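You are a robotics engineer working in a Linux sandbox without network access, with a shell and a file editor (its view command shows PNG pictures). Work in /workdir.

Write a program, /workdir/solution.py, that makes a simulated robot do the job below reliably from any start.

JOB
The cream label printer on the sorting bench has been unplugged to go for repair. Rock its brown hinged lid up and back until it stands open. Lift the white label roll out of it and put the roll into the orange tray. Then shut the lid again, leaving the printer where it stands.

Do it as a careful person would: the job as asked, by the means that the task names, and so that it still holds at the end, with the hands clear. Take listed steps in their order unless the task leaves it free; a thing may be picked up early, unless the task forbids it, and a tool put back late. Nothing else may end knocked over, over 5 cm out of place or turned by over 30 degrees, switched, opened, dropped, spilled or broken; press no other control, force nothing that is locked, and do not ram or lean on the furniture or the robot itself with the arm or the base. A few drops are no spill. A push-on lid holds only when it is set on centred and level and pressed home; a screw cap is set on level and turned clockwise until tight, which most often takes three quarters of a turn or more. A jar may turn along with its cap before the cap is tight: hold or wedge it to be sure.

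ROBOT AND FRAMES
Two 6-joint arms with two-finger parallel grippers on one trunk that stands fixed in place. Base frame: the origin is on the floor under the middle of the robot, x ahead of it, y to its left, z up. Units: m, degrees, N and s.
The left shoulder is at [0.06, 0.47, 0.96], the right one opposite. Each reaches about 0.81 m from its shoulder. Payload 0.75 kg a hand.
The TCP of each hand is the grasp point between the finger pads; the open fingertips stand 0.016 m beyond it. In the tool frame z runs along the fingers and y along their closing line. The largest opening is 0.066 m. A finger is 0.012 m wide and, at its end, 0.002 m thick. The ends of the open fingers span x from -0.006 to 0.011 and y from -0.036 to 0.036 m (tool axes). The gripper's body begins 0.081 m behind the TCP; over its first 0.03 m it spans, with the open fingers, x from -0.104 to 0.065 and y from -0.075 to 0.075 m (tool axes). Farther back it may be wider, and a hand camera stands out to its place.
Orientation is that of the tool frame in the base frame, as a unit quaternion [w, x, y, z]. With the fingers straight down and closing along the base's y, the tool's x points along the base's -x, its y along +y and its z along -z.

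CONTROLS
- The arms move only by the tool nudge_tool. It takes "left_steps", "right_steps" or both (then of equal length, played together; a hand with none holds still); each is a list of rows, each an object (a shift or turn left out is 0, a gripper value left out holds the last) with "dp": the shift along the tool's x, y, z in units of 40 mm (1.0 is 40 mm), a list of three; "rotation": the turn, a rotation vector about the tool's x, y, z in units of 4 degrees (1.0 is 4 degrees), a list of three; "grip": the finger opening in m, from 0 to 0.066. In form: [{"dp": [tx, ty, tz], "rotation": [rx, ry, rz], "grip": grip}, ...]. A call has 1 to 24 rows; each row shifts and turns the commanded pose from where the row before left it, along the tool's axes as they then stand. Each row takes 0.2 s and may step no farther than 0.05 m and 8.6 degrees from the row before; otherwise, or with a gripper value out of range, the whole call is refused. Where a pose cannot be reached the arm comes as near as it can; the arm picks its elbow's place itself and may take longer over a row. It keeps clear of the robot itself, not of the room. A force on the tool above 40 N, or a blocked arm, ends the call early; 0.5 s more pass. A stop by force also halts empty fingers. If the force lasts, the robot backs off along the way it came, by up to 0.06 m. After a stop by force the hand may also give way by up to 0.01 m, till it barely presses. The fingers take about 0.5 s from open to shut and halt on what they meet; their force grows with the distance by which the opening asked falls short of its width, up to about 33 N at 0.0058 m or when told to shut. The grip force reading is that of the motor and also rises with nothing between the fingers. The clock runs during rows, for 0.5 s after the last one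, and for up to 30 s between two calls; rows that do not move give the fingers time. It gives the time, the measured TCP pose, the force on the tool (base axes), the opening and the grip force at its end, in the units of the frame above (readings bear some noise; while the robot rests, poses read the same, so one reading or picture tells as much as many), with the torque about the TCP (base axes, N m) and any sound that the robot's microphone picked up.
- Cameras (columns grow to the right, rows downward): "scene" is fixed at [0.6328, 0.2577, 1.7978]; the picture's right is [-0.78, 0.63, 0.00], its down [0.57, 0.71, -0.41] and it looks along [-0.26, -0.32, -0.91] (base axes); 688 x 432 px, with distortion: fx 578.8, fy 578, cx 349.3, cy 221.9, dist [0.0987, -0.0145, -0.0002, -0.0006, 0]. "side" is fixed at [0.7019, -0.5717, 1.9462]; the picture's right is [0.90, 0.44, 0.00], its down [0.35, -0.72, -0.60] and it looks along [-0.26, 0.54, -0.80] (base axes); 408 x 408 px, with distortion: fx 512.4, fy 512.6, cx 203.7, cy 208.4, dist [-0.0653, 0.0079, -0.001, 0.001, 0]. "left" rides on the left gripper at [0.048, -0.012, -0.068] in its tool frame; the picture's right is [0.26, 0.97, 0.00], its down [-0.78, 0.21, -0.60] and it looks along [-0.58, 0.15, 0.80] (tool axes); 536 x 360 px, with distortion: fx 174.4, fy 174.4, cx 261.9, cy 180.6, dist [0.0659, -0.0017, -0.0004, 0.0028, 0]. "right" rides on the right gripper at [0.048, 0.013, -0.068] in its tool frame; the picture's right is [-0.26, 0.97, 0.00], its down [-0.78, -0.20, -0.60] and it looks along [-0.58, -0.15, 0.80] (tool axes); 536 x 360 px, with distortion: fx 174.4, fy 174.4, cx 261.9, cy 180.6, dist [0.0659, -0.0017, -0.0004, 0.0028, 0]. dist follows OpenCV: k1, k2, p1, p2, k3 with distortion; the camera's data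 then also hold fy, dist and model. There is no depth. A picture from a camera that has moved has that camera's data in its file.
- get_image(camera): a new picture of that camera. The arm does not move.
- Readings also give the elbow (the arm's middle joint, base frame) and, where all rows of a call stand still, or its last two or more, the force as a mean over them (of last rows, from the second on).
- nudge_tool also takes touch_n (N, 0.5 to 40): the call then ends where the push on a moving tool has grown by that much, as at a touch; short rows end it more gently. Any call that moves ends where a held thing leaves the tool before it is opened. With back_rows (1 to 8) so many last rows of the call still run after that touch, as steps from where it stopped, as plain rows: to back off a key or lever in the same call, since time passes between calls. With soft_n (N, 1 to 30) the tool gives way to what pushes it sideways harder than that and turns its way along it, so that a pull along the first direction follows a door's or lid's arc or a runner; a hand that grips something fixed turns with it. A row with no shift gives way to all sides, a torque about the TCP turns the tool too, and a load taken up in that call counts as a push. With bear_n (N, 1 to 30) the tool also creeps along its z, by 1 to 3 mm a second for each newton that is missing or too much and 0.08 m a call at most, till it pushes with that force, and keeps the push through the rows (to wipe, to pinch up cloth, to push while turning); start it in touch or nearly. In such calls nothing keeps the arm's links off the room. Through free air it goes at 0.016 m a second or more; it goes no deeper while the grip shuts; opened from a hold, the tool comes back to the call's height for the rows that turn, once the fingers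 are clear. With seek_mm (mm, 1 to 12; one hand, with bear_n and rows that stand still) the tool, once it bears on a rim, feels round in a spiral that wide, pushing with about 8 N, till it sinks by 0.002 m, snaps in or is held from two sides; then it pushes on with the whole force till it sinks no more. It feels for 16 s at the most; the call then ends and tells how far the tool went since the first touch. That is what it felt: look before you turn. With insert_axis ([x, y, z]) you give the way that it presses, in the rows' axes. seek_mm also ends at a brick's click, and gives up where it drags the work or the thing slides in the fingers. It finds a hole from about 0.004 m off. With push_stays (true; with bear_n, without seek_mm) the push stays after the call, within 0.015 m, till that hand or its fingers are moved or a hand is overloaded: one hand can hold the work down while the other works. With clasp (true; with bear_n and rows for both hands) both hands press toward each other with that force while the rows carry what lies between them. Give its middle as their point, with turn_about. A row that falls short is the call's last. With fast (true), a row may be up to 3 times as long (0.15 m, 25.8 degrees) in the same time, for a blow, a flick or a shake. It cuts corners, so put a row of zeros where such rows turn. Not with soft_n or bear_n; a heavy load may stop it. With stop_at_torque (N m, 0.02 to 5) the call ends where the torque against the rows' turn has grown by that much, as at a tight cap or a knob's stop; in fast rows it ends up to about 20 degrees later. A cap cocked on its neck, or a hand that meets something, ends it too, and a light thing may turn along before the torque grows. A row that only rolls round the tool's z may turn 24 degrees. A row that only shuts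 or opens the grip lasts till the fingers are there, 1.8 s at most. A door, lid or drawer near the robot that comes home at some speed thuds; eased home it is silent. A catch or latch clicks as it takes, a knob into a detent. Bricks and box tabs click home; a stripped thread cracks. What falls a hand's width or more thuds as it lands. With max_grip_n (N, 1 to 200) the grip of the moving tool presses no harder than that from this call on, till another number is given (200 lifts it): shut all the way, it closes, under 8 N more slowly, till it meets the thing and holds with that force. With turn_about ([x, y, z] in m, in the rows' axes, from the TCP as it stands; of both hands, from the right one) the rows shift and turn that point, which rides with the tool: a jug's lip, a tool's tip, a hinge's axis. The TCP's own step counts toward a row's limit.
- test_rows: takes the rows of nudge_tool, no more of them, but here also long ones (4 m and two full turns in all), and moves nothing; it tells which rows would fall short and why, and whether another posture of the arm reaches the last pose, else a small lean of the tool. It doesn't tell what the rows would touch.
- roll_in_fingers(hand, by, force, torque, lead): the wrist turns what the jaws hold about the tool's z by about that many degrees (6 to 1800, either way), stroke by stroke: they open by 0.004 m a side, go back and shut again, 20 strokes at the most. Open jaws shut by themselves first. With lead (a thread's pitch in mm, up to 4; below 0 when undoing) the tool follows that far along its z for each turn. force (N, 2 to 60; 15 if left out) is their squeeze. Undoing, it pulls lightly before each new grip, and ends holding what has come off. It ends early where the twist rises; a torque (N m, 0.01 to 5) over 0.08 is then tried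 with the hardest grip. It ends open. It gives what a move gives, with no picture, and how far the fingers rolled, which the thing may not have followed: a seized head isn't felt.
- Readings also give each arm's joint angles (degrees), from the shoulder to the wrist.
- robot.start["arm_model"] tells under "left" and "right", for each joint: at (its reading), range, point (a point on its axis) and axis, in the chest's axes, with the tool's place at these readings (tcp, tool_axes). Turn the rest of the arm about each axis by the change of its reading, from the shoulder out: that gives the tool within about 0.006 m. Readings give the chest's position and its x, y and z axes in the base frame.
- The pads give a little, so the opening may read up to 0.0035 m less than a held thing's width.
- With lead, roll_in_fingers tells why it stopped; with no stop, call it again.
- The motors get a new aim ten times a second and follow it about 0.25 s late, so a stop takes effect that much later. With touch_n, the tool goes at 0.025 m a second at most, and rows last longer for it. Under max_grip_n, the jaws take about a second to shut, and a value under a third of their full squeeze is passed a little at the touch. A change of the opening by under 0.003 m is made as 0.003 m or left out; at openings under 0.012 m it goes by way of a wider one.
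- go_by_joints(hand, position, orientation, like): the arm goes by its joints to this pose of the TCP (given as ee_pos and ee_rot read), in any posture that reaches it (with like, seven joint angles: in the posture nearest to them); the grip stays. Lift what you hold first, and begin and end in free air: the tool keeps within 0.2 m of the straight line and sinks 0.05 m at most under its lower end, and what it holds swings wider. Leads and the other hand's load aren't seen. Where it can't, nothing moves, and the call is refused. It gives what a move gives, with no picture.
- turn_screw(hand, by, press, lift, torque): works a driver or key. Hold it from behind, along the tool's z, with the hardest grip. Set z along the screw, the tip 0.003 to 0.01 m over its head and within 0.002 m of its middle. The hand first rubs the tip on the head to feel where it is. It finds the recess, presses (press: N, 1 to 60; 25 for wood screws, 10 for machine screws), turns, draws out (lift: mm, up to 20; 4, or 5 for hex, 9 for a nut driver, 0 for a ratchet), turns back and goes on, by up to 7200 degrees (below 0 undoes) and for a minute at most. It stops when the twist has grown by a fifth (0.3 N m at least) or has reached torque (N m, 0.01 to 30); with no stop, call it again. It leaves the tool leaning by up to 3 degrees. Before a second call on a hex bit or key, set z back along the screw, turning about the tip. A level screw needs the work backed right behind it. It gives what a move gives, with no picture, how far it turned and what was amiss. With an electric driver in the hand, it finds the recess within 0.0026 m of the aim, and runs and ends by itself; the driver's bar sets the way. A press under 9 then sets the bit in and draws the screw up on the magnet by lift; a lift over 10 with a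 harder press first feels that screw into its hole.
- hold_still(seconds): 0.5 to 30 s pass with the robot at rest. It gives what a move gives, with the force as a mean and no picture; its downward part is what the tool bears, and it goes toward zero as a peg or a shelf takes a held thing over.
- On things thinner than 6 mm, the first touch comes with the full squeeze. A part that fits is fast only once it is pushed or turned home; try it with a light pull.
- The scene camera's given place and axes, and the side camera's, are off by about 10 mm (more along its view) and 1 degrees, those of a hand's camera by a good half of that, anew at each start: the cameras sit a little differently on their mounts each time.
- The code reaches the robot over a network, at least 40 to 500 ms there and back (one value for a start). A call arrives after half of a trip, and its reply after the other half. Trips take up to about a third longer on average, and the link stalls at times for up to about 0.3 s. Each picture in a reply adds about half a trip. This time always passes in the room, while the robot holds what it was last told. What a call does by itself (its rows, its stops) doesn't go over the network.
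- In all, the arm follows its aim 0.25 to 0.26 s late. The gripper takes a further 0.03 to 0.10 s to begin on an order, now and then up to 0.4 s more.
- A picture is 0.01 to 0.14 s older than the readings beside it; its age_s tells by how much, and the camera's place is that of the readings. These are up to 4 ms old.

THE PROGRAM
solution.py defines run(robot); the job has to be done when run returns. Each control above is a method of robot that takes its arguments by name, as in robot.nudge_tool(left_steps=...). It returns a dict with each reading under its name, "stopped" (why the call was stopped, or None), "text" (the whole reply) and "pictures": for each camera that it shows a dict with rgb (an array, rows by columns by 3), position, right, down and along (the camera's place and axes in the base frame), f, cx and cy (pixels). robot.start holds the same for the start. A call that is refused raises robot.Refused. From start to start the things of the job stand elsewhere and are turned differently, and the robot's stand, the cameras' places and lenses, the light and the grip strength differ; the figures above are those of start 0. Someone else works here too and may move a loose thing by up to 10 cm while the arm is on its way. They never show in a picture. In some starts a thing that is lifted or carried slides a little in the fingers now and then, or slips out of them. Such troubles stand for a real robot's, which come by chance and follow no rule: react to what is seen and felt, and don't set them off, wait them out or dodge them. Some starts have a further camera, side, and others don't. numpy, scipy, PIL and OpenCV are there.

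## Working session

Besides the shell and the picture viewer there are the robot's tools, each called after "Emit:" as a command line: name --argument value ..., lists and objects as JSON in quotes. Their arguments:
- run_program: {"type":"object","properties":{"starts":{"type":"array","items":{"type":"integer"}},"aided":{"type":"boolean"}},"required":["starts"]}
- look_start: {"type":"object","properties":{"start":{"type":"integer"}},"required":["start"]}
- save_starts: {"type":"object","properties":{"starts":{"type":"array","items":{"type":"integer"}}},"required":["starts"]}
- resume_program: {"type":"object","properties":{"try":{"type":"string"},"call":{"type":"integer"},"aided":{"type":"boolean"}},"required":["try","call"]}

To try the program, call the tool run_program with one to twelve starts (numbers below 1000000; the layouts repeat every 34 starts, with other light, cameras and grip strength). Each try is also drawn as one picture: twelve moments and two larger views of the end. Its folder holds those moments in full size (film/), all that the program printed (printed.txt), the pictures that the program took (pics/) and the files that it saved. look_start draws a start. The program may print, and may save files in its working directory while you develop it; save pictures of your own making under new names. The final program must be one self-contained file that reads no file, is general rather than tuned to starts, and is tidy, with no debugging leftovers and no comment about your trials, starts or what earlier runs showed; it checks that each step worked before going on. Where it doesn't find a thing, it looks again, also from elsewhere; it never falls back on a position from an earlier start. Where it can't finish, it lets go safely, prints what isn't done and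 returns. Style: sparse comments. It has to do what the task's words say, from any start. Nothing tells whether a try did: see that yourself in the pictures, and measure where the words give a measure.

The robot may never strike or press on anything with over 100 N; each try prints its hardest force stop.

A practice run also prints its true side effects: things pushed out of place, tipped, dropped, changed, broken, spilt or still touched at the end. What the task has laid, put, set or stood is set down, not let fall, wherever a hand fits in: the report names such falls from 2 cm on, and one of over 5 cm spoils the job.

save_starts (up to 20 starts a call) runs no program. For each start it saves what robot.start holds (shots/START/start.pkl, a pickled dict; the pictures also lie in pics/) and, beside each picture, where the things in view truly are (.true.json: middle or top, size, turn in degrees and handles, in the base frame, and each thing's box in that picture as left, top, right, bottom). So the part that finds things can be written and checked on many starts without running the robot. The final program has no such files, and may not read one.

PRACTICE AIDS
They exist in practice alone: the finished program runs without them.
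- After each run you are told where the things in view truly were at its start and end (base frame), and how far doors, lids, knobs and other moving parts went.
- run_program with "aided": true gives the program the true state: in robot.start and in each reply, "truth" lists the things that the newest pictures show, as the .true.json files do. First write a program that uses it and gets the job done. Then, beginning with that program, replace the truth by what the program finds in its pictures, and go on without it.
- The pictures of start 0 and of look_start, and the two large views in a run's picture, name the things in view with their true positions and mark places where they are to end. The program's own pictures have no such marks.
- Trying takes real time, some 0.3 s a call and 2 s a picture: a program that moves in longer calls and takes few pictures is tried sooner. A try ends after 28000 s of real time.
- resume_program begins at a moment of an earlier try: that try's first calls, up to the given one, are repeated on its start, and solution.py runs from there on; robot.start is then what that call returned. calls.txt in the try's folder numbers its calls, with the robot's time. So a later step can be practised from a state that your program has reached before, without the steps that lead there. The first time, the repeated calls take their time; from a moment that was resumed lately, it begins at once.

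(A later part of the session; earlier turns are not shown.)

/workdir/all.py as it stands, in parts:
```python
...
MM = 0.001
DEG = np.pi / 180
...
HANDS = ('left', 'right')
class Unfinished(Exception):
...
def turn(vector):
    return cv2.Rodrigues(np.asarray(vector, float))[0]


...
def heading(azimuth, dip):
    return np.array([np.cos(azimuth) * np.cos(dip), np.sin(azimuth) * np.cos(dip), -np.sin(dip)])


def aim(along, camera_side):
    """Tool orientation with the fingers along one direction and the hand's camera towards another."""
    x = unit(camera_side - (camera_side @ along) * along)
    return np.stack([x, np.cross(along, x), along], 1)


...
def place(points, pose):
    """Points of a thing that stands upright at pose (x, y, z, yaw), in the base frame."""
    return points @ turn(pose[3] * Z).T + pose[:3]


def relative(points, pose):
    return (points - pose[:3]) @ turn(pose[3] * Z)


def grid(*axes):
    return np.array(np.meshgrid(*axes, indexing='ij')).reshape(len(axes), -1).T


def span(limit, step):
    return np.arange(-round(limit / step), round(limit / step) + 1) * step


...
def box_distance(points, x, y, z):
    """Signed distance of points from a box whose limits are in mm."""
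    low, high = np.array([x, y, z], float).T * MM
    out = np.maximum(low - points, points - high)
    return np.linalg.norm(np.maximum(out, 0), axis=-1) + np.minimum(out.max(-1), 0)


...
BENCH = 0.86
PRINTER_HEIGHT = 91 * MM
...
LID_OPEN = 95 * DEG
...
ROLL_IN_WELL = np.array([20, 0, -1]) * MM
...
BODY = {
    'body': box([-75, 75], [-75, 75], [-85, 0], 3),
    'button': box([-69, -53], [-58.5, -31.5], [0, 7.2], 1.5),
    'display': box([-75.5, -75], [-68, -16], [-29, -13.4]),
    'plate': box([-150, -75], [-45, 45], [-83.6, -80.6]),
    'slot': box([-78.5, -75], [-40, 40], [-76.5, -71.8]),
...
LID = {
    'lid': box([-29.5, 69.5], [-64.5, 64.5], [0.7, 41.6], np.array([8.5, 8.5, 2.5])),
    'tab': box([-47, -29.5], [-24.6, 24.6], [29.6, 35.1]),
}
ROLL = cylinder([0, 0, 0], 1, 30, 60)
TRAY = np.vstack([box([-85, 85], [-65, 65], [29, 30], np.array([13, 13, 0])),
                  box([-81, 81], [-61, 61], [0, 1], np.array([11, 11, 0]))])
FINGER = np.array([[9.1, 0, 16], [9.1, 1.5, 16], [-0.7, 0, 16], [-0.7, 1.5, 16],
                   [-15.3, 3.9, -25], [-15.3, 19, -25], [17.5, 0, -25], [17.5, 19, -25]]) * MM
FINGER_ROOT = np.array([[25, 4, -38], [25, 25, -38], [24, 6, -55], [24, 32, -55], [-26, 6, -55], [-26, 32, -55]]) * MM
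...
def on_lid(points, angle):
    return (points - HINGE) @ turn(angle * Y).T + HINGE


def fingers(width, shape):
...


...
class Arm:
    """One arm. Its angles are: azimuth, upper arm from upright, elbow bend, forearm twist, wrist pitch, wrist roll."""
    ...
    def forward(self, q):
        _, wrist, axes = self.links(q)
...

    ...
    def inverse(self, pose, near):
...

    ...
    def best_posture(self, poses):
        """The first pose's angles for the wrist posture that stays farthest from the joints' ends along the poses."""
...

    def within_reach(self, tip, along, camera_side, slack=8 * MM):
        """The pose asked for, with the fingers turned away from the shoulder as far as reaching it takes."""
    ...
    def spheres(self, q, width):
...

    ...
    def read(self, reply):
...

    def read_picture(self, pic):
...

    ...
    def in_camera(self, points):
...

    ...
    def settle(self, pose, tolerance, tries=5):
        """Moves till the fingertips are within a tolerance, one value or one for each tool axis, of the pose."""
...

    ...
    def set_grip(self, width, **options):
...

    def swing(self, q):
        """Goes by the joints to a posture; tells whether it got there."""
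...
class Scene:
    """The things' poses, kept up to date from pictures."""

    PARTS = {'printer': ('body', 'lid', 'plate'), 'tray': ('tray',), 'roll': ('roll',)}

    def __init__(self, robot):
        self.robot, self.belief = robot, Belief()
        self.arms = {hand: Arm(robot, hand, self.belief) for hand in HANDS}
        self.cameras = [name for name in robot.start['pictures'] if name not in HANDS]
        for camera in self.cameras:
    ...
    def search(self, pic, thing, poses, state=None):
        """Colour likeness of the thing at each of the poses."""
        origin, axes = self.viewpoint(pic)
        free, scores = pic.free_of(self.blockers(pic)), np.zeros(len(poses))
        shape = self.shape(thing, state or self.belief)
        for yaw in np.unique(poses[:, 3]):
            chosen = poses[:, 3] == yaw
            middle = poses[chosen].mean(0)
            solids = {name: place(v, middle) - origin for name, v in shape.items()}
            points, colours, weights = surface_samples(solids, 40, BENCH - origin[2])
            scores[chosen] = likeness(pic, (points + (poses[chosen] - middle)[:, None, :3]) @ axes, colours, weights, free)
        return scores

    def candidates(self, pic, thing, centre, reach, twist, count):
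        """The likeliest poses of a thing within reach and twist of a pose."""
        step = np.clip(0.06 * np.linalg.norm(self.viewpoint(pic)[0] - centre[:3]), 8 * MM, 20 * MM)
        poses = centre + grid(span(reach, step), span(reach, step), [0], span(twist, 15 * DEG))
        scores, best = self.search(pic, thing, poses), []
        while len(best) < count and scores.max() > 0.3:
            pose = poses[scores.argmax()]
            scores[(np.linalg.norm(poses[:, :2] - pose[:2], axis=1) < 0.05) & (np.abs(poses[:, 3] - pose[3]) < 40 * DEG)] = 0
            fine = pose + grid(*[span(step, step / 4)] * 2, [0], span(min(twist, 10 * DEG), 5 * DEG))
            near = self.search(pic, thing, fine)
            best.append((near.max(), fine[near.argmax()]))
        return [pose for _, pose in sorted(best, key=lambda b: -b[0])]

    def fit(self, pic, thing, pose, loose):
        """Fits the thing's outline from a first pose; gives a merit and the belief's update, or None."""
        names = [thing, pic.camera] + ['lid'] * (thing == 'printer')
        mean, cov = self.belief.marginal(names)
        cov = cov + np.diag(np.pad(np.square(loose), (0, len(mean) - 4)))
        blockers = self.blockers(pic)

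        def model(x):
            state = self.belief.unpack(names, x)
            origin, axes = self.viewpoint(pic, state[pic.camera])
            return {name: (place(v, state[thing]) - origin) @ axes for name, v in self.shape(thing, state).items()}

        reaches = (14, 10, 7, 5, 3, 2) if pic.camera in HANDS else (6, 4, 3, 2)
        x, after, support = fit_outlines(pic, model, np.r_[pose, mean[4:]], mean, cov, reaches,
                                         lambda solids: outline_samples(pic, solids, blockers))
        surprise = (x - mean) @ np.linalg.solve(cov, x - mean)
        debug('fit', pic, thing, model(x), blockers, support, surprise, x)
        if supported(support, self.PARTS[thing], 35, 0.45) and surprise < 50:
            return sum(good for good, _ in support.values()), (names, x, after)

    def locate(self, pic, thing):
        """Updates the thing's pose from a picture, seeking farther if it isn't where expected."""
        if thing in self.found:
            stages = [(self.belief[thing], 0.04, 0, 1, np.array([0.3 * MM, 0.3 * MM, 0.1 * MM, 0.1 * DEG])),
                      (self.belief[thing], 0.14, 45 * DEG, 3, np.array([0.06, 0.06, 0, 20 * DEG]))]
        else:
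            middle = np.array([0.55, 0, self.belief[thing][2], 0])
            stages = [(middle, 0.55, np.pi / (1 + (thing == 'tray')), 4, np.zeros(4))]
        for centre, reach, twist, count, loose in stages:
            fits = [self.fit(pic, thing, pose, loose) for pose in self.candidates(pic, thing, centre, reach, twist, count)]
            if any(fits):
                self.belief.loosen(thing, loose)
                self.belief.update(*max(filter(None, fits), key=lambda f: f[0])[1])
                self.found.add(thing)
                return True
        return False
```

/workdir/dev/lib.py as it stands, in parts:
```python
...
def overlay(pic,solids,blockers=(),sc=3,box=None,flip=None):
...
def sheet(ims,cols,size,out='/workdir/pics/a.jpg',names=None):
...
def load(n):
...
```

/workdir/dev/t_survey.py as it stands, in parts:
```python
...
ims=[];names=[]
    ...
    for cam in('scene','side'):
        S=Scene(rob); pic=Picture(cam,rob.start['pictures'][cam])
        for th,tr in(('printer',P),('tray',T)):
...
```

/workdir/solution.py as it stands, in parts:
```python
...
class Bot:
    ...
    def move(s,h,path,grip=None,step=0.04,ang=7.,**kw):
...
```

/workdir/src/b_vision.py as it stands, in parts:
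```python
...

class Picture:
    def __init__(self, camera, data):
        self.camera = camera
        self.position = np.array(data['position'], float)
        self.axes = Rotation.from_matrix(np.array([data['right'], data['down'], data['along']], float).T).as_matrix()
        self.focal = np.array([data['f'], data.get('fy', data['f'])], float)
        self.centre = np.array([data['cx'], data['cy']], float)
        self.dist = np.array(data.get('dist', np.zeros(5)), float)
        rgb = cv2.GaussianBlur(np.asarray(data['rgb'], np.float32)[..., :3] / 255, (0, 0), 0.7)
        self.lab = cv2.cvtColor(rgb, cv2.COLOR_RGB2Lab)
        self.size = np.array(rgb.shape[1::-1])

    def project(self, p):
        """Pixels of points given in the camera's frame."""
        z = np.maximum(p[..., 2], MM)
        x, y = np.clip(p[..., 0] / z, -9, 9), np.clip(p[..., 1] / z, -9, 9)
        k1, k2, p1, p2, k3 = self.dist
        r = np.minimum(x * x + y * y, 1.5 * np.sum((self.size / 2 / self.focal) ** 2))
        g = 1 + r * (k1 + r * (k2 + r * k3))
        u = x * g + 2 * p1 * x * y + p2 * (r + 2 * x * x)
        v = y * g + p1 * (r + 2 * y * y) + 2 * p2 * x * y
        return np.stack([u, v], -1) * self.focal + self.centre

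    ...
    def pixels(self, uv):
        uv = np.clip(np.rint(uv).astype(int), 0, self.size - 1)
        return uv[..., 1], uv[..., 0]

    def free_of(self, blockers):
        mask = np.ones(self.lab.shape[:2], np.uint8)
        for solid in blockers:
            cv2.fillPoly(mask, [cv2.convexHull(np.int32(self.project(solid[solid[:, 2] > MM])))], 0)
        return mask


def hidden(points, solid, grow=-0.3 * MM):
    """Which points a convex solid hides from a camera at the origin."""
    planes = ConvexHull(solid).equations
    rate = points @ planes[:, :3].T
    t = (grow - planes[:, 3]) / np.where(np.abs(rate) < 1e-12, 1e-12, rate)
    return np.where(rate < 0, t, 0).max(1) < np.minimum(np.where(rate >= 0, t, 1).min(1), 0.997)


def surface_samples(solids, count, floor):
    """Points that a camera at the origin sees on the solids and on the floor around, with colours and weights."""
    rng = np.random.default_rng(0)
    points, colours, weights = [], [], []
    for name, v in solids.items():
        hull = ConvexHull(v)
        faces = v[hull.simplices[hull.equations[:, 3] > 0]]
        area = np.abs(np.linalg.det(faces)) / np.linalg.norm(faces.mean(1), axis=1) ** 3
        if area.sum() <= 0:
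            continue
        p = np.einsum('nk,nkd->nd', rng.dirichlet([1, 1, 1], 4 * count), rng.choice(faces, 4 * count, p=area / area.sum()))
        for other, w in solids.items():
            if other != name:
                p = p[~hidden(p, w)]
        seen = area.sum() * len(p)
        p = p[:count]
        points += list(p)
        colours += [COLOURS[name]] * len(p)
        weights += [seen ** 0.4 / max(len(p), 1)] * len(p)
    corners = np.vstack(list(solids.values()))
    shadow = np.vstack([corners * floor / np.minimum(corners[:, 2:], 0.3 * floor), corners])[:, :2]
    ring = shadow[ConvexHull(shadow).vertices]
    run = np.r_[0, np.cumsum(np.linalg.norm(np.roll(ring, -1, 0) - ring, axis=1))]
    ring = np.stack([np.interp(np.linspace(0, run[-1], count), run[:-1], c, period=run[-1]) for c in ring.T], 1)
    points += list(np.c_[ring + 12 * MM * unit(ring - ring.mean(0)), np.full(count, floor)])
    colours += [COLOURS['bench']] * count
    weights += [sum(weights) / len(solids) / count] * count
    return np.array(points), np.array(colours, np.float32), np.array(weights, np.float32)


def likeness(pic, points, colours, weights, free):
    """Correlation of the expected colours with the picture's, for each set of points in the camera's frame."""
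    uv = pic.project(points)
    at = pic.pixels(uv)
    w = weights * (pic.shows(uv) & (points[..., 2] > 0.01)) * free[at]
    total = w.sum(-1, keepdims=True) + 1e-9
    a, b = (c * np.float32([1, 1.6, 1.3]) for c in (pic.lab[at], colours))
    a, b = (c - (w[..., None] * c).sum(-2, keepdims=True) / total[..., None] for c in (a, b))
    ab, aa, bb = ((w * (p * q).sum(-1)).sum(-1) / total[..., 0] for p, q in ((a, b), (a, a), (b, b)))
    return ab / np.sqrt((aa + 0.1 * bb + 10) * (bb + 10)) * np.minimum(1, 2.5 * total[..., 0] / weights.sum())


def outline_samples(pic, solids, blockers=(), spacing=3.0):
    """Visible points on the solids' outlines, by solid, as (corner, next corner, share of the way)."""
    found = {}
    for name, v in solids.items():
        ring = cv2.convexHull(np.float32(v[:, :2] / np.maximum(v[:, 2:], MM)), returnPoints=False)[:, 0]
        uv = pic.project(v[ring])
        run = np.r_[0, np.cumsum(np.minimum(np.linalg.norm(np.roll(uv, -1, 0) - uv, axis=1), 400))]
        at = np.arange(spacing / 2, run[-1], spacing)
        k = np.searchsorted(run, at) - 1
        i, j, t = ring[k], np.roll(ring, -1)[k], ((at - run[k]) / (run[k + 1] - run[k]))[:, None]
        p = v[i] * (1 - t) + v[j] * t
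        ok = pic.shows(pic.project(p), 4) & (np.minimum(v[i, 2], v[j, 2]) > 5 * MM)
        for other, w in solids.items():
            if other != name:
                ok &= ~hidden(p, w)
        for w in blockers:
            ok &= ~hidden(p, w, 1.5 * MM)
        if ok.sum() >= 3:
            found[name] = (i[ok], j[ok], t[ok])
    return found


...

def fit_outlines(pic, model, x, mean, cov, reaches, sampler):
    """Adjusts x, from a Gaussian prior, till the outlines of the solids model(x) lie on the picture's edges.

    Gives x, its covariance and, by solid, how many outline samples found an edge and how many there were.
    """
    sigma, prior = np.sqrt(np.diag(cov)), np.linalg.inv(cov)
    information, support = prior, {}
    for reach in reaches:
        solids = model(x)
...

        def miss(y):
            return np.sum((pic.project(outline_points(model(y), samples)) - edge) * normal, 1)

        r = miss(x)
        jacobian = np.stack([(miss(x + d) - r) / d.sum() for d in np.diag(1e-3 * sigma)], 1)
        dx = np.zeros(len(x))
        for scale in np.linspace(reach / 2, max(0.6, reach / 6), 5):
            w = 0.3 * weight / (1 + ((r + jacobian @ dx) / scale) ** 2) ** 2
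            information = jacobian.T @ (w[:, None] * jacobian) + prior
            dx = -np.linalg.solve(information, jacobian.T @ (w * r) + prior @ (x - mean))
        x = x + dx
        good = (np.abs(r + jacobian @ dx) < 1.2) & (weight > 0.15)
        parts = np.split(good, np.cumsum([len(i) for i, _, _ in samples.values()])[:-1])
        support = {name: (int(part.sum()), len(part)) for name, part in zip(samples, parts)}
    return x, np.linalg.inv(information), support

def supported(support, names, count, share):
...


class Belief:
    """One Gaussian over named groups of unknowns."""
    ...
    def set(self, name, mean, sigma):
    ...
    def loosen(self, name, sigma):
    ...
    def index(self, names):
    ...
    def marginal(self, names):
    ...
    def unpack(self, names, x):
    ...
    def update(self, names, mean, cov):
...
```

```bash
cd /workdir && python - <<'EOF'
s=open('src/b_vision.py').read()
a=s.index("def likeness"); b=s.index("def outline_samples")
s=s[:a]+'''def likeness(pic, points, colours, weights, free):
    """Correlation of the expected colours with the picture's, for each set of points in the camera's frame."""
    at = pic.pixels(pic.project(np.float32(points)))
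    w = weights * free[at]
    total = w.sum(1) + 1e-9
    w = w / total[:, None]
    a, b = pic.lab[at] @ CHROMA, colours @ CHROMA
    mean_a, mean_b = np.einsum('nm,nmc->nc', w, a), w @ b
    ab = np.einsum('nm,nm->n', w, np.einsum('nmc,mc->nm', a, b)) - np.sum(mean_a * mean_b, 1)
    aa = np.einsum('nm,nm->n', w, np.einsum('nmc,nmc->nm', a, a)) - np.sum(mean_a ** 2, 1)
    bb = w @ np.sum(b * b, 1) - np.sum(mean_b ** 2, 1)
    return ab / np.sqrt((aa + 0.1 * bb + 10) * (bb + 10)) * np.minimum(1, 2.5 * total / weights.sum())


'''+s[b:]
s=s.replace('''class Picture:
''','''CHROMA = np.diag(np.float32([1, 1.6, 1.3]))


class Picture:
''')
s=s.replace('''        k1, k2, p1, p2, k3 = self.dist
        r = np.minimum(x * x + y * y, 1.5 * np.sum((self.size / 2 / self.focal) ** 2))''','''        k1, k2, p1, p2, k3 = self.dist
        r = np.minimum(x * x + y * y, 1.5 * float(np.sum((self.size / 2 / self.focal) ** 2)))''')
s=s.replace("self.dist = np.array(data.get('dist', np.zeros(5)), float)","self.dist = [float(k) for k in data.get('dist', np.zeros(5))]")
s=s.replace('''        uv = np.clip(np.rint(uv).astype(int), 0, self.size - 1)
        return uv[..., 1], uv[..., 0]''','''        return tuple(np.clip(uv[..., k] + 0.5, 0, self.size[k] - 1).astype(int) for k in (1, 0))''')
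s=s.replace('''        mask = np.ones(self.lab.shape[:2], np.uint8)
''','''        mask = np.pad(np.ones(self.size[::-1] - 2, np.uint8), 1)
''')
s=s.replace('''    rate = points @ planes[:, :3].T
    t = (grow - planes[:, 3]) / np.where(np.abs(rate) < 1e-12, 1e-12, rate)
    return np.where(rate < 0, t, 0).max(1) < np.minimum(np.where(rate >= 0, t, 1).min(1), 0.997)''','''    rate = planes[:, :3] @ points.T
    t = (grow - planes[:, 3:]) / np.where(np.abs(rate) < 1e-12, 1e-12, rate)
    return np.where(rate < 0, t, 0).max(0) < np.minimum(np.where(rate >= 0, t, 1).min(0), 0.997)''')
s=s.replace("def fit_outlines(pic, model, x, mean, cov, reaches, sampler):","def fit_outlines(pic, model, x, mean, cov, reaches, sampler, trust=0.3):")
s=s.replace("w = 0.3 * weight /","w = trust * weight /")
s=s.replace('''        p = p[:count]
''','''        p = p[:int(np.clip(count * area.sum() / largest, count / 6, count))]
''')
s=s.replace('''    points, colours, weights = [], [], []
    for name, v in solids.items():
        hull = ConvexHull(v)
        faces = v[hull.simplices[hull.equations[:, 3] > 0]]
        area = np.abs(np.linalg.det(faces)) / np.linalg.norm(faces.mean(1), axis=1) ** 3
        if area.sum() <= 0:
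            continue
''','''    points, colours, weights = [], [], []
    largest = 0
    for name, v in solids.items():
        hull = ConvexHull(v)
        faces = v[hull.simplices[hull.equations[:, 3] > 0]]
        area = np.abs(np.linalg.det(faces)) / np.linalg.norm(faces.mean(1), axis=1) ** 3
        if area.sum() <= 0:
            continue
        largest = max(largest, area.sum())
''')
open('src/b_vision.py','w').write(s)
EOF
cat > src/d_scene.py <<'EOF'


# ---------------------------------------------------------------- what is where

class Scene:
    """The things' poses, kept up to date from pictures."""

    def __init__(self, robot):
        self.robot, self.belief = robot, Belief()
        self.arms = {hand: Arm(robot, hand, self.belief) for hand in HANDS}
        self.cameras = [name for name in robot.start['pictures'] if name not in HANDS]
        for camera in self.cameras:
            self.belief.set(camera, 0, [0.7 * DEG] * 3 + [7 * MM, 7 * MM, 12 * MM])
        self.belief.set('printer', [0, 0, BENCH + PRINTER_HEIGHT, 0], [1, 1, 3 * MM, 3])
        self.belief.set('tray', [0, 0, BENCH, 0], [1, 1, 3 * MM, 3])
        self.belief.set('lid', 0, [0.1 * DEG])
        self.found = set()

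    @property
    def printer(self):
        return self.belief['printer']

    @property
    def tray(self):
        return self.belief['tray']

    @property
    def lid(self):
        return self.belief['lid'][0]

    def distance(self, points):
        """How far points are from the bench, the printer and the tray's rim."""
        p, t = relative(points, self.printer), relative(points, self.tray)
        lid = on_lid(p, -self.lid)
        rim = np.abs(box_distance(t, [-83, 83], [-63, 63], [-500, 500])) - 3 * MM
        return np.min([t[:, 2], np.maximum(rim, t[:, 2] - 30 * MM),
                       box_distance(p, [-75, 75], [-75, 75], [-91, 0]), box_distance(p, [-92, -75], [20, 46], [-63, -37]),
                       box_distance(p, [-150, -75], [-45, 45], [-91, -80]),
                       box_distance(p, [-69, -53], [-59, -31], [0, 7]), box_distance(p, [-69, -53], [37, 53], [0, 8]),
                       box_distance(lid, [-30, 70], [-65, 65], [0, 42]), box_distance(lid, [-47, -30], [-25, 25], [29, 35])], 0)

    def clearance(self, arm, q, width):
        points, radii = arm.spheres(q, width)
        return (self.distance(points) - radii).min()

    def snap(self, camera):
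        pic = Picture(camera, self.robot.get_image(camera=camera)['pictures'][camera])
        if camera in HANDS:
            self.arms[camera].read_picture(pic)
        return pic

    def viewpoint(self, pic, error=None):
        error = self.belief[pic.camera] if error is None else error
        if pic.camera in HANDS:
            return self.arms[pic.camera].camera(error)
        return pic.position + pic.axes @ error[3:], pic.axes @ turn(error[:3])

    def blockers(self, pic, thing):
        """What may stand between a camera and the thing, in the camera's frame."""
        origin, axes = self.viewpoint(pic)
        solids = [v for arm in self.arms.values() if arm.hand != pic.camera for v in arm.solids()]
        if thing == 'tray' and 'printer' in self.found:
            solids += [place(v, self.printer) for v in (BODY['body'], on_lid(LID['lid'], self.lid))]
        solids = [(v - origin) @ axes for v in solids]
        if pic.camera in HANDS:
            arm = self.arms[pic.camera]
            solids += [arm.in_camera(v) for shape in (FINGER, FINGER_ROOT) for v in fingers(arm.width, shape)]
        return [v for v in solids if (v[:, 2] > MM).sum() > 3]

    def unknowns(self, thing):
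        return [thing] + [name for name in ('lid', 'well') if thing == 'printer' and name in self.belief]

    @staticmethod
    def shape(thing, state):
        if thing == 'tray':
            return {'tray': TRAY}
        solids = BODY | {name: on_lid(v, state['lid'][0]) for name, v in LID.items()}
        if 'well' in state:
            solids['roll'] = place(ROLL, state['well'])
        return solids

    def search(self, pic, thing, poses):
        """Colour likeness of the thing at each of the poses."""
        origin, axes = self.viewpoint(pic)
        free, scores = pic.free_of(self.blockers(pic, thing)), np.zeros(len(poses))
        shape = self.shape(thing, self.belief)
        for yaw in np.unique(poses[:, 3]):
            chosen = poses[:, 3] == yaw
            middle = poses[chosen].mean(0)
            solids = {name: place(v, middle) - origin for name, v in shape.items()}
            points, colours, weights = surface_samples(solids, 40, BENCH - origin[2])
            shifts = (poses[chosen] - middle)[:, None, :3]
            scores[chosen] = likeness(pic, points @ axes + shifts @ axes, colours, weights, free)
        return scores

    def candidates(self, pic, thing, centre, reach, twist, count):
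        """The likeliest poses of a thing within reach and twist of a pose."""
        step = np.clip(0.05 * np.linalg.norm(self.viewpoint(pic)[0] - centre[:3]), 8 * MM, 20 * MM)
        lifts = span(12 * MM, 6 * MM) if pic.camera in HANDS else [0]
        poses = centre + grid(span(reach, step), span(reach, step), [0], span(twist, 15 * DEG))
        scores, best = self.search(pic, thing, poses), []
        floor = max(0.3, 0.75 * scores.max())
        while len(best) < count and scores.max() > floor:
            pose = poses[scores.argmax()]
            scores[(np.linalg.norm(poses[:, :2] - pose[:2], axis=1) < 0.05) & (np.abs(poses[:, 3] - pose[3]) < 40 * DEG)] = 0
            fine = pose + grid(*[span(step, step / 3)] * 2, lifts, span(min(twist, 10 * DEG), 5 * DEG))
            best.append(fine[self.search(pic, thing, fine).argmax()])
        return best

    def fit(self, pic, thing, pose, loose):
        """Fits the thing's outline from a first pose; gives a merit and the belief's update, or None."""
        names = self.unknowns(thing) + [pic.camera]
        mean, cov = self.belief.marginal(names)
        cov = cov + np.diag(np.pad(np.square(loose), (0, len(mean) - 4)))
        blockers = self.blockers(pic, thing)

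        def model(x):
            state = self.belief.unpack(names, x)
            origin, axes = self.viewpoint(pic, state[pic.camera])
            return {name: (place(v, state[thing]) - origin) @ axes for name, v in self.shape(thing, state).items()}

        reaches = (14, 10, 7, 5, 3, 2) if pic.camera in HANDS else (6, 4, 3, 2)
        x, after, support = fit_outlines(pic, model, np.r_[pose, mean[4:]], mean, cov, reaches,
                                         lambda solids: outline_samples(pic, solids, blockers),
                                         0.01 if thing == 'tray' else 0.3)
        surprise = (x - mean) @ np.linalg.solve(cov, x - mean)
        debug('fit', pic, thing, model(x), blockers, support, surprise, x)
        if supported(support, ['tray'] if thing == 'tray' else ['body', 'lid'], 35, 0.45) and surprise < 50:
            return sum(good for good, _ in support.values()), (names, x, after)

    def locate(self, pic, thing):
        """Updates the thing's pose from a picture, seeking farther if it isn't where expected."""
        if thing in self.found:
            stages = [(self.belief[thing], 0.03, 0, 1, np.array([0.5 * MM, 0.5 * MM, 0.1 * MM, 0.2 * DEG])),
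                      (self.belief[thing], 0.14, 45 * DEG, 3, np.array([0.06, 0.06, 0, 20 * DEG]))]
        else:
            middle = np.array([0.55, 0, self.belief[thing][2], 0])
            stages = [(middle, 0.5, np.pi / (1 + (thing == 'tray')), 4, np.zeros(4))]
        for centre, reach, twist, count, loose in stages:
            poses = self.candidates(pic, thing, centre, reach, twist, count) + [centre] * (twist == 0)
            fits = [self.fit(pic, thing, pose, loose) for pose in poses]
            if any(fits):
                self.belief.loosen(thing, loose)
                self.belief.update(*max(filter(None, fits), key=lambda f: f[0])[1])
                self.found.add(thing)
                debug('located', self, pic, thing, reach)
                return True
        debug('lost', self, pic, thing)
        return False

    def look(self, camera, thing):
        return self.locate(self.snap(camera), thing)
EOF
cat > src/e_job.py <<'EOF'


# ---------------------------------------------------------------- the job

class Job:
    def __init__(self, robot):
        self.robot, self.scene = robot, Scene(robot)
        self.belief, self.arms = self.scene.belief, self.scene.arms

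    def at_printer(self, point, azimuth, dip, camera_side):
        """A hand pose given in the printer's frame, in mm and degrees."""
        yaw = turn(self.scene.printer[3] * Z)
        return place(np.array(point) * MM, self.scene.printer), yaw @ aim(heading(azimuth * DEG, dip * DEG), camera_side)

    @staticmethod
    def rest_pose(arm):
        return arm.shoulder + [0.24, 0, 0.21], aim(-Z, -X)

    def travel(self, arm, *poses):
        """Goes round the things to the first pose, in the posture that suits the later ones."""
        goal = arm.best_posture(poses)

        def raised(q):
            tip, axes = arm.forward(q)
            tip = np.r_[tip[:2] + 0.15 * (arm.shoulder - tip)[:2], max(tip[2], BENCH + 0.3)]
            return arm.inverse((tip, axes), q)

        def clear(route):
            path = np.vstack([np.linspace(a, b, 12) for a, b in zip([arm.posture] + route, route)])
            gaps = [self.scene.clearance(arm, q, arm.width) for q in path]
            return min(gaps) > min(0.04, 0.8 * gaps[0], 0.8 * gaps[-1])

        up, over, rest = raised(arm.posture), raised(goal), arm.best_posture([self.rest_pose(arm)])
        for route in ([goal], [up, goal], [over, goal], [up, over, goal], [up, rest, over, goal]):
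            if clear(route) and all(arm.swing(q) for q in route):
                return
        raise Unfinished(f'the {arm.hand} arm found no free way')

    def park(self, arm):
        if np.linalg.norm(arm.pose[0] - self.rest_pose(arm)[0]) > 0.05:
            self.travel(arm, self.rest_pose(arm))

    def survey(self):
        for camera in self.scene.cameras:
            pic = Picture(camera, self.robot.start['pictures'][camera])
            for thing in ('printer', 'tray'):
                self.scene.locate(pic, thing)

    def view_pose(self, arm):
        return self.at_printer([-150, 30 * arm.side, 120], -15 * arm.side, 58, -X)

    def tab_pose(self, arm, point, angle=0.0):
        """The fingers one above the other, with their tips at a point that rides with the lid."""
        tip = place(on_lid(np.array(point) * MM, angle), self.scene.printer)
        dip = np.interp(angle / DEG, [0, 30, 95], [15, 12, 27]) * DEG
        return arm.within_reach(tip, heading(self.scene.printer[3] - 4 * DEG * arm.side, dip), -arm.side * Y)

    def open_lid(self, arm):
        scene = self.scene
        self.travel(arm, self.view_pose(arm))
        scene.look(arm.hand, 'printer')
        self.travel(arm, self.tab_pose(arm, [-130, 0, 60]), *[self.tab_pose(arm, [-35, 0, 26], a * DEG) for a in (0, 30, 60, 95)])
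        arm.set_grip(0)
        for point in ([-100, 0, 28], [-60, 0, 16], [-35, 0, 13]):
            scene.look(arm.hand, 'printer')
            arm.settle(self.tab_pose(arm, point), 2.5 * MM)
        scene.look(arm.hand, 'printer')
        for w in (10, 16, 22, 28, 34, 40):
            arm.set_grip(w * MM)
            self.belief.loosen('lid', 3 * DEG)
            scene.look(arm.hand, 'printer')
        arm.set_grip(0)
        scene.look(arm.hand, 'printer')
        angle = scene.lid
        while angle < LID_OPEN:
            arc = np.linspace(angle, min(angle + 16 * DEG, LID_OPEN), 5)
            arm.move(*[self.tab_pose(arm, [-36, 0, 26], a) for a in arc[1:]], loaded=True)
            angle = arc[-1]
            self.belief.set('lid', angle, [6 * DEG])
            scene.look(arm.hand, 'printer')
        tip, axes = arm.pose
        arm.move((tip - 0.1 * axes[:, 2], axes))
        scene.look(arm.hand, 'printer')
        arm.set_grip(0.066)
        self.travel(arm, self.view_pose(arm))
        self.belief.set('well', np.r_[ROLL_IN_WELL, 0], [5 * MM, 2.5 * MM, 1.5 * MM, 2 * DEG])
        scene.look(arm.hand, 'printer')

    def run(self):
        self.survey()
        arm = min(self.arms.values(), key=lambda a: np.linalg.norm(a.shoulder - self.scene.printer[:3]))
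        for other in self.arms.values():
            if other is not arm:
                self.park(other)
        self.open_lid(arm)


def run(robot):
    try:
        Job(robot).run()
    except Unfinished as trouble:
        print('Not done:', trouble)
EOF
cat > dev/wrap.py <<'EOF'


# ======== development wrapper
import pickle, time, traceback
np.set_printoptions(precision=1, suppress=True, linewidth=200)
LOG, PICS, TRUTH = [], [], {}
def say(*a): print(*a, file=open('say.txt', 'a'))
_pi = Picture.__init__
def _init(self, camera, data):
    _pi(self, camera, data); self.n = len(PICS); PICS.append((camera, data))
Picture.__init__ = _init
def tr():
    out = ''
    if 'printer lid' in TRUTH: out += ' T:lid %.1f piv %s' % (TRUTH['printer lid']['now'], np.array(TRUTH['printer lid']['pivot']) * 1e3 - [72, 0, 3])
    if 'label printer' in TRUTH: out += ' tilt %s' % TRUTH['label printer'].get('tilt')
    if 'label roll' in TRUTH: out += ' roll %s' % (np.array(TRUTH['label roll']['centre']) * 1e3)
    return out
def debug(kind, *a):
    if kind == 'fit':
        pic, thing, solids, blockers, support, surprise, x = a
        LOG.append(dict(n=pic.n, thing=thing, solids=solids, blockers=blockers, support=support, surprise=surprise, x=x))
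    elif kind in ('located', 'lost'):
        S, pic, thing = a[:3]
        fits = [f for f in LOG if f['n'] == pic.n and f['thing'] == thing]
        f = max(fits, key=lambda f: sum(g for g, _ in f['support'].values())) if fits else dict(support={}, surprise=0)
        b = S.belief[thing]
        say(' ', kind[:4], pic.n, pic.camera, thing, 'WIDE' if a[3:] and a[3] == 0.14 else '', np.r_[b[:3] * 1e3, b[3:] / DEG], 'lid %.1f' % (S.lid / DEG) if thing == 'printer' else '',
            np.r_[S.belief['well'][:3] * 1e3, S.belief['well'][3] / DEG] if 'well' in S.belief and thing == 'printer' else '',
            ' '.join(f'{str(k)[0]}{g}/{t}' for k, (g, t) in f['support'].items() if k in ('body', 'lid', 'tab', 'roll', 'tray')), 's%.0f' % f['surprise'],
            ('tip', relative(S.arms[pic.camera].pose[0], S.printer) * 1e3) if pic.camera in HANDS else '', tr())
    else:
        say('#', kind, *a)
class Spy:
    def __init__(self, robot): self._r = robot; self.start = robot.start; self.Refused = robot.Refused; self.n = 0; self.job = None
    def __getattr__(self, name):
        def call(**k):
            try: r = getattr(self._r, name)(**k)
            except self.Refused as e:
                say('REFUSED', name, e); raise
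            self.n += 1
            if r.get('truth'):
                TRUTH.clear(); TRUTH.update({t['name']: t for t in r['truth']})
            if name != 'get_image':
                hand = k.get('hand') or ('left' if 'left_steps' in k else 'right')
                notes = [l.strip()[:110] for l in r['text'].split('\n') if any(w in l for w in ('reach', 'sound', 'heard', 'click', 'thud'))]
                say(self.n, name[:5], hand[0], len(k.get(hand + '_steps', [])), 't%.1f' % r['clock'], np.array(r[hand + '_ee_pos']) * 1e3, 'F', np.array(r[hand + '_wrist_force']), 'w%.1f' % (r[hand + '_grip_width'] * 1e3), 'g%.0f' % r[hand + '_grasp_force'], r['stopped'] or '', *notes)
            return r
        return call
_run = run
def run(robot):
    t0 = time.process_time()
    try:
        _run(Spy(robot))
    except Exception:
        say(traceback.format_exc()); print(traceback.format_exc()[-600:])
    finally:
        say('cpu', time.process_time() - t0)
        pickle.dump((LOG, PICS), open('log.pkl', 'wb'))
EOF
cat > dev/build.sh <<'EOF'
#!/bin/sh
cd /workdir; cat src/[a-z]_*.py dev/wrap.py $1 > solution.py; python -m py_compile solution.py && rm -rf __pycache__
EOF
chmod +x dev/build.sh; dev/build.sh
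cat > dev/show.py <<'EOF'
exec(open('/workdir/dev/lib.py').read())
d=sorted(glob.glob('/workdir/runs/'+sys.argv[1]+'*'))[-1]
LOG,PICS=pickle.load(open(d+'/log.pkl','rb')); ims=[];names=[]
sel=[int(a) for a in sys.argv[2].split(',')]; cols=int(sys.argv[3]) if len(sys.argv)>3 else 3
for n in sel:
    pic=Picture(*PICS[n]); fits=[f for f in LOG if f['n']==n]
    if fits:
        f=max(fits,key=lambda f:sum(g for g,_ in f['support'].values())); ims.append(overlay(pic,f['solids'],f['blockers'],2,[0,0,*pic.size]))
    else: ims.append(overlay(pic,{},(),2))
    names.append(n)
w=min(1500//cols,1072); sheet(ims,cols,(w,w*360//536),names=names)
EOF
export OMP_NUM_THREADS=1; python dev/t_survey.py 0 2 25
```

```text
Traceback (most recent call last):
  File "/workdir/dev/t_survey.py", line 11, in <module>
    sp=np.sum([b[4].get(k,(0,0)) for k in S.PARTS[th]],0) if b else ''
                                          ^^^^^^^
AttributeError: 'Scene' object has no attribute 'PARTS'
```

Emit:
run_program --starts '[0]' --aided true

```text
start 0: the program ran to its end; ended at 63 s after 43 calls; force stops 0; side effects: none; picture: runs/008_start0/film.png
truly, at the start (base frame, m): printer lid middle [0.562, -0.08, 0.981], turned to -0.0 degrees (shut 0.0, open 95.0); lost property tray middle [0.529, 0.181, 0.875], turned 169.0 degrees; print button middle [0.484, -0.125, 0.954], slid to -0.0 (shut 0.0, open 0.004); printer switch middle [0.483, -0.035, 0.954], turned to -0.0 degrees (shut 0.0, open 18.0); label dial middle [0.462, -0.047, 0.901], turned to 0.0 degrees (shut 0.0, open 180.0); label printer middle [0.508, -0.08, 0.905], turned -90.0 degrees
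truly, at the end (base frame, m): printer lid middle [0.647, -0.08, 1.008], turned to 91.7 degrees (shut 0.0, open 95.0); label roll middle [0.57, -0.08, 0.949], turned -90.0 degrees; lost property tray middle [0.529, 0.181, 0.875], turned 169.0 degrees; print button middle [0.485, -0.125, 0.954], slid to -0.0 (shut 0.0, open 0.004); printer switch middle [0.484, -0.035, 0.954], turned to -0.0 degrees (shut 0.0, open 18.0); label dial middle [0.463, -0.047, 0.901], turned to 0.0 degrees (shut 0.0, open 180.0); label printer middle [0.508, -0.08, 0.905], turned -90.0 degrees; peg jaw middle [0.664, -0.256, 0.869], turned to -0.0 degrees (shut 0.0, open 14.0); clothes peg middle [0.66, -0.264, 0.869], turned -180.0 degrees; peg jaw middle [0.664, -0.276, 0.869], turned to -0.0 degrees (shut 0.0, open 14.0); label printer cord middle [0.704, -0.057, 0.867]; clothes peg middle [0.66, -0.284, 0.869], turned -180.0 degrees; peg jaw middle [0.664, -0.296, 0.869], turned to -0.0 degrees (shut 0.0, open 14.0); clothes peg middle [0.66, -0.304, 0.869], turned -180.0 degrees; peg tub middle [0.68, -0.29, 0.885], turned -90.0 degrees; peg jaw middle [0.664, -0.316, 0.869], turned to -0.0 degrees (shut 0.0, open 14.0)
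truly, parts that move: printer lid turns from 0 (shut) to 95 (open) degrees: -0 at the start, -0 to 94.8 on the way, 91.7 at the end; print button slides from 0 (shut) to 4 (open) mm: -0 at the start, -0 to -0 on the way, -0 at the end; printer switch turns from 0 (shut) to 18 (open) degrees: -0 at the start, -0 to -0 on the way, -0 at the end; label dial turns from 0 (shut) to 180 (open) degrees: 0 at the start, 0 to 0 on the way, 0 at the end; peg jaw turns from 0 (shut) to 14 (open) degrees: -0 at the start, -0 to -0 on the way, -0 at the end; peg jaw turns from 0 (shut) to 14 (open) degrees: -0 at the start, -0 to -0 on the way, -0 at the end; peg jaw turns from 0 (shut) to 14 (open) degrees: -0 at the start, -0 to -0 on the way, -0 at the end; peg jaw turns from 0 (shut) to 14 (open) degrees: -0 at the start, -0 to -0 on the way, -0 at the end
```

```bash
cd /workdir && cat runs/008_start0/say.txt | sed 's/np.float64//g' | cut -c1-230; python dev/show.py 008 4,5,7,8,11,14,17,21,23 3
```

```text
  loca 2 scene printer  [541.1 -80.2 950.9  -0.7] lid -0.0  b106/109 l99/100 t19/19 s1  
  loca 2 scene tray  [528.3 180.9 860.  -11.8]   t90/96 s0  
  loca 3 side printer  [545.1 -80.3 951.4  -0.3] lid -0.0  b75/80 l70/71 t12/12 s1  
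  loca 3 side tray  [530.6 180.8 860.  -11.3]   t69/73 s0  
1 go_by l 0 t5.5 [ 301.9  470.  1191.3] F [11.6 -1.  12.5] w66.0 g0 
2 go_by r 0 t7.5 [ 390.9 -111.8 1088.6] F [10.6 16.6  5.6] w66.0 g0 
  loca 4 right printer  [548.7 -84.5 951.6   0. ] lid -0.0  b72/75 l79/81 t33/34 s3 ('tip', array([-145.9,  -27.8,  127.6]))  T:lid -0.0 piv [545. -80. 951.] tilt 0
4 go_by r 0 t11.8 [ 402.3  -96.1 1005.7] F [1.9 1.3 4.8] w66.0 g0 
5 nudge r 3 t13.6 [ 400.9  -97.4 1003.5] F [-2.2 -5.3  2.9] w0.0 g26 
  loca 5 right printer  [549.1 -84.  951.1  -0.1] lid -0.0  b34/63 l89/90 t39/40 s2 ('tip', array([-135.2,    3.1,   58.2]))  T:lid -0.0 piv [545. -80. 951.] tilt 0
7 nudge r 5 t16.2 [ 437.  -100.9  974. ] F [ -7.4 -12.4   2.6] w0.0 g26 
  loca 6 right printer  [549.1 -84.1 951.   -0.1] lid -0.0  b57/73 l103/105 t50/51 s0 ('tip', array([-99. ,   0.8,  27.3]))  T:lid -0.0 piv [545. -80. 951.] tilt 0
9 nudge r 4 t18.6 [ 478.  -103.6  961.1] F [ -9.3 -11.4   2.9] w0.0 g26 
  loca 7 right printer  [549.  -84.  951.   -0.1] lid -0.0  b27/35 l95/100 t38/51 s0 ('tip', array([-57.9,  -1.7,  13.8]))  T:lid -0.0 piv [545. -80. 951.] tilt 0
11 nudge r 3 t20.8 [ 503.9 -102.5  960.2] F [-10.8 -12.1   3.5] w0.0 g26 
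  loca 8 right printer  [548.9 -84.  951.   -0.1] lid -0.0  l90/96 t35/38 s0 ('tip', array([-31.8,  -0.4,  12.7]))  T:lid -0.0 piv [545. -80. 951.] tilt 0
13 nudge r 3 t23.1 [ 504.9 -100.   962.2] F [-5.3 -3.4  4.3] w9.8 g0 
  loca 9 right printer  [549.1 -83.8 951.   -0.1] lid 3.2  b11/18 l103/112 t32/33 s2 ('tip', array([-31.8,   1.8,  13.6]))  T:lid 3.5 piv [546. -80. 951.] tilt 0 roll [570. -80. 950.]
15 nudge r 3 t25.5 [503.8 -99.5 963.8] F [-8.3 -7.2  5.5] w15.1 g0 
  loca 10 right printer  [549.1 -83.8 951.   -0.2] lid 4.0  b13/28 l111/127 t28/29 s0 ('tip', array([-33. ,   2.5,  15.8]))  T:lid 4.3 piv [546. -80. 951.] tilt 0 roll [570. -80. 950.]
17 nudge r 3 t27.7 [503.9 -97.5 967.2] F [-8.4 -4.3  7.5] w21.4 g0 
  loca 11 right printer  [549.3 -83.7 951.   -0.2] lid 6.7  b18/52 l113/132 t20/27 s1 ('tip', array([-33. ,   4.3,  19.2]))  T:lid 6.9 piv [546. -80. 951.] tilt 0 roll [570. -80. 950.]
19 nudge r 3 t30.1 [503.3 -96.5 969.8] F [-9.1 -4.3  8.8] w27.2 g0 
  loca 12 right printer  [549.5 -83.5 951.   -0.3] lid 9.2  b45/66 l121/134 t20/25 s2 ('tip', array([-34.3,   5.7,  22.7]))  T:lid 9.0 piv [546. -80. 951.] tilt 0 roll [570. -80. 950.]
21 nudge r 3 t32.5 [502.5 -95.5 972.2] F [-7.7  1.4  9.8] w33.0 g0 
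  loca 13 right printer  [549.6 -83.5 951.   -0.4] lid 11.2  b60/79 l130/137 t11/24 s1 ('tip', array([-35.2,   6.5,  25.6]))  T:lid 10.9 piv [546. -80. 951.] tilt 0 roll [570. -80. 950.]
23 nudge r 3 t34.9 [501.9 -95.3 974.7] F [-12.2  -5.5  12.1] w38.4 g0 
  loca 14 right printer  [549.8 -83.4 951.1  -0.3] lid 13.4  b70/93 l123/138 t9/24 s1 ('tip', array([-36.1,   6.7,  28.2]))  T:lid 13.0 piv [546. -80. 951.] tilt 0 roll [570. -80. 949.]
25 nudge r 3 t37.3 [ 505.9 -100.3  964.1] F [-2.3 -1.9  4.5] w0.0 g23 
  loca 15 right printer  [549.9 -83.4 951.1  -0.3] lid 13.4  b23/34 l58/60 t4/49 s0 ('tip', array([-31.9,   1.6,  16.6]))  T:lid 12.9 piv [546. -80. 951.] tilt 0 roll [570. -80. 949.]
27 nudge r 7 t40.3 [ 527.2 -101.  1017. ] F [-3.4 -1.1 -7.8] w0.0 g23 
  loca 16 right printer  [549.9 -83.6 951.   -0.2] lid 30.5  b130/140 l76/80 t3/37 s1 ('tip', array([-9.6, -0.7, 71.9]))  T:lid 29.1 piv [546. -80. 951.] tilt 0 roll [570. -80. 949.]
29 nudge r 5 t42.8 [ 551.2  -98.8 1041.7] F [-11.7 -13.4  -0.8] w0.0 g23 
  loca 17 right printer  [549.4 -84.  950.7  -0.2] lid 43.4  b91/103 l93/110 t23/30 s2 ('tip', array([14.7,  1.1, 91.8]))  T:lid 44.9 piv [546. -80. 951.] tilt 0 roll [570. -80. 949.]
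31 nudge r 4 t45.3 [ 577.7  -99.8 1059.5] F [-14.4 -14.   -1.8] w0.0 g23 
  loca 18 right printer  [549.9 -83.6 950.9  -0.2] lid 61.4  b97/107 l69/109 t26/38 s1 ('tip', array([ 42. ,  -2.1, 109.9]))  T:lid 62.0 piv [546. -80. 951.] tilt 0 roll [570. -80. 949.]
33 nudge r 4 t47.7 [ 607.4  -97.3 1062.9] F [-17.  -15.7  -4.4] w0.0 g23 
  loca 19 right printer  [549.6 -83.7 950.9  -0.3] lid 77.4  b47/51 l82/131 t37/38 s1 ('tip', array([ 71.1,  -0.7, 113.1]))  T:lid 77.2 piv [546. -80. 951.] tilt 0 roll [570. -80. 949.]
35 nudge r 4 t50.1 [ 639.6  -95.  1057.5] F [-19.6 -18.4  -4.9] w0.0 g23 
  loca 20 right printer  [549.1 -84.1 950.7  -0.3] lid 93.7  b25/30 l101/123 t40/40 s0 ('tip', array([103.8,  -0.7, 104.6]))  T:lid 94.3 piv [546. -80. 951.] tilt 0 roll [570. -80. 949.]
37 nudge r 4 t52.6 [ 640.6  -94.8 1057.8] F [-19.4 -15.9  -4.8] w0.0 g24 
  loca 21 right printer  [548.9 -84.3 950.6  -0.3] lid 94.1  b25/31 l104/124 t40/40 s0 ('tip', array([104.8,  -0.9, 105.3]))  T:lid 94.8 piv [546. -80. 951.] tilt 0 roll [570. -80. 949.]
39 nudge r 9 t56.0 [ 554.8 -101.1 1101.5] F [16.9 17.4  3.1] w0.0 g23 
  loca 22 right printer  [548.7 -84.3 950.7  -0.4] lid 94.1  b132/168 l106/111 t36/49 s1 ('tip', array([ 19.4,  -9. , 151.1]))  T:lid 91.7 piv [546. -80. 951.] tilt 0 roll [570. -80. 949.]
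41 nudge r 3 t59.0 [ 554.3 -101.2 1101.5] F [-0.8 -0.6 -1. ] w65.9 g0 
42 go_by r 0 t62.9 [ 388.5 -116.8 1082.5] F [ 9.2 11.5  1.9] w65.9 g0 
  loca 23 right printer  [548.8 -84.4 950.3  -0.3] lid 94.1 [24.1 -0.4 -0.5 -0.1] b82/93 l41/41 t17/24 r31/31 s1 ('tip', array([-151. ,  -33.7,  119. ]))  T:lid 91.7 piv [546. -80. 951.] tilt 0 roll [570. -80. 949.]
cpu 11.914104704000001
```

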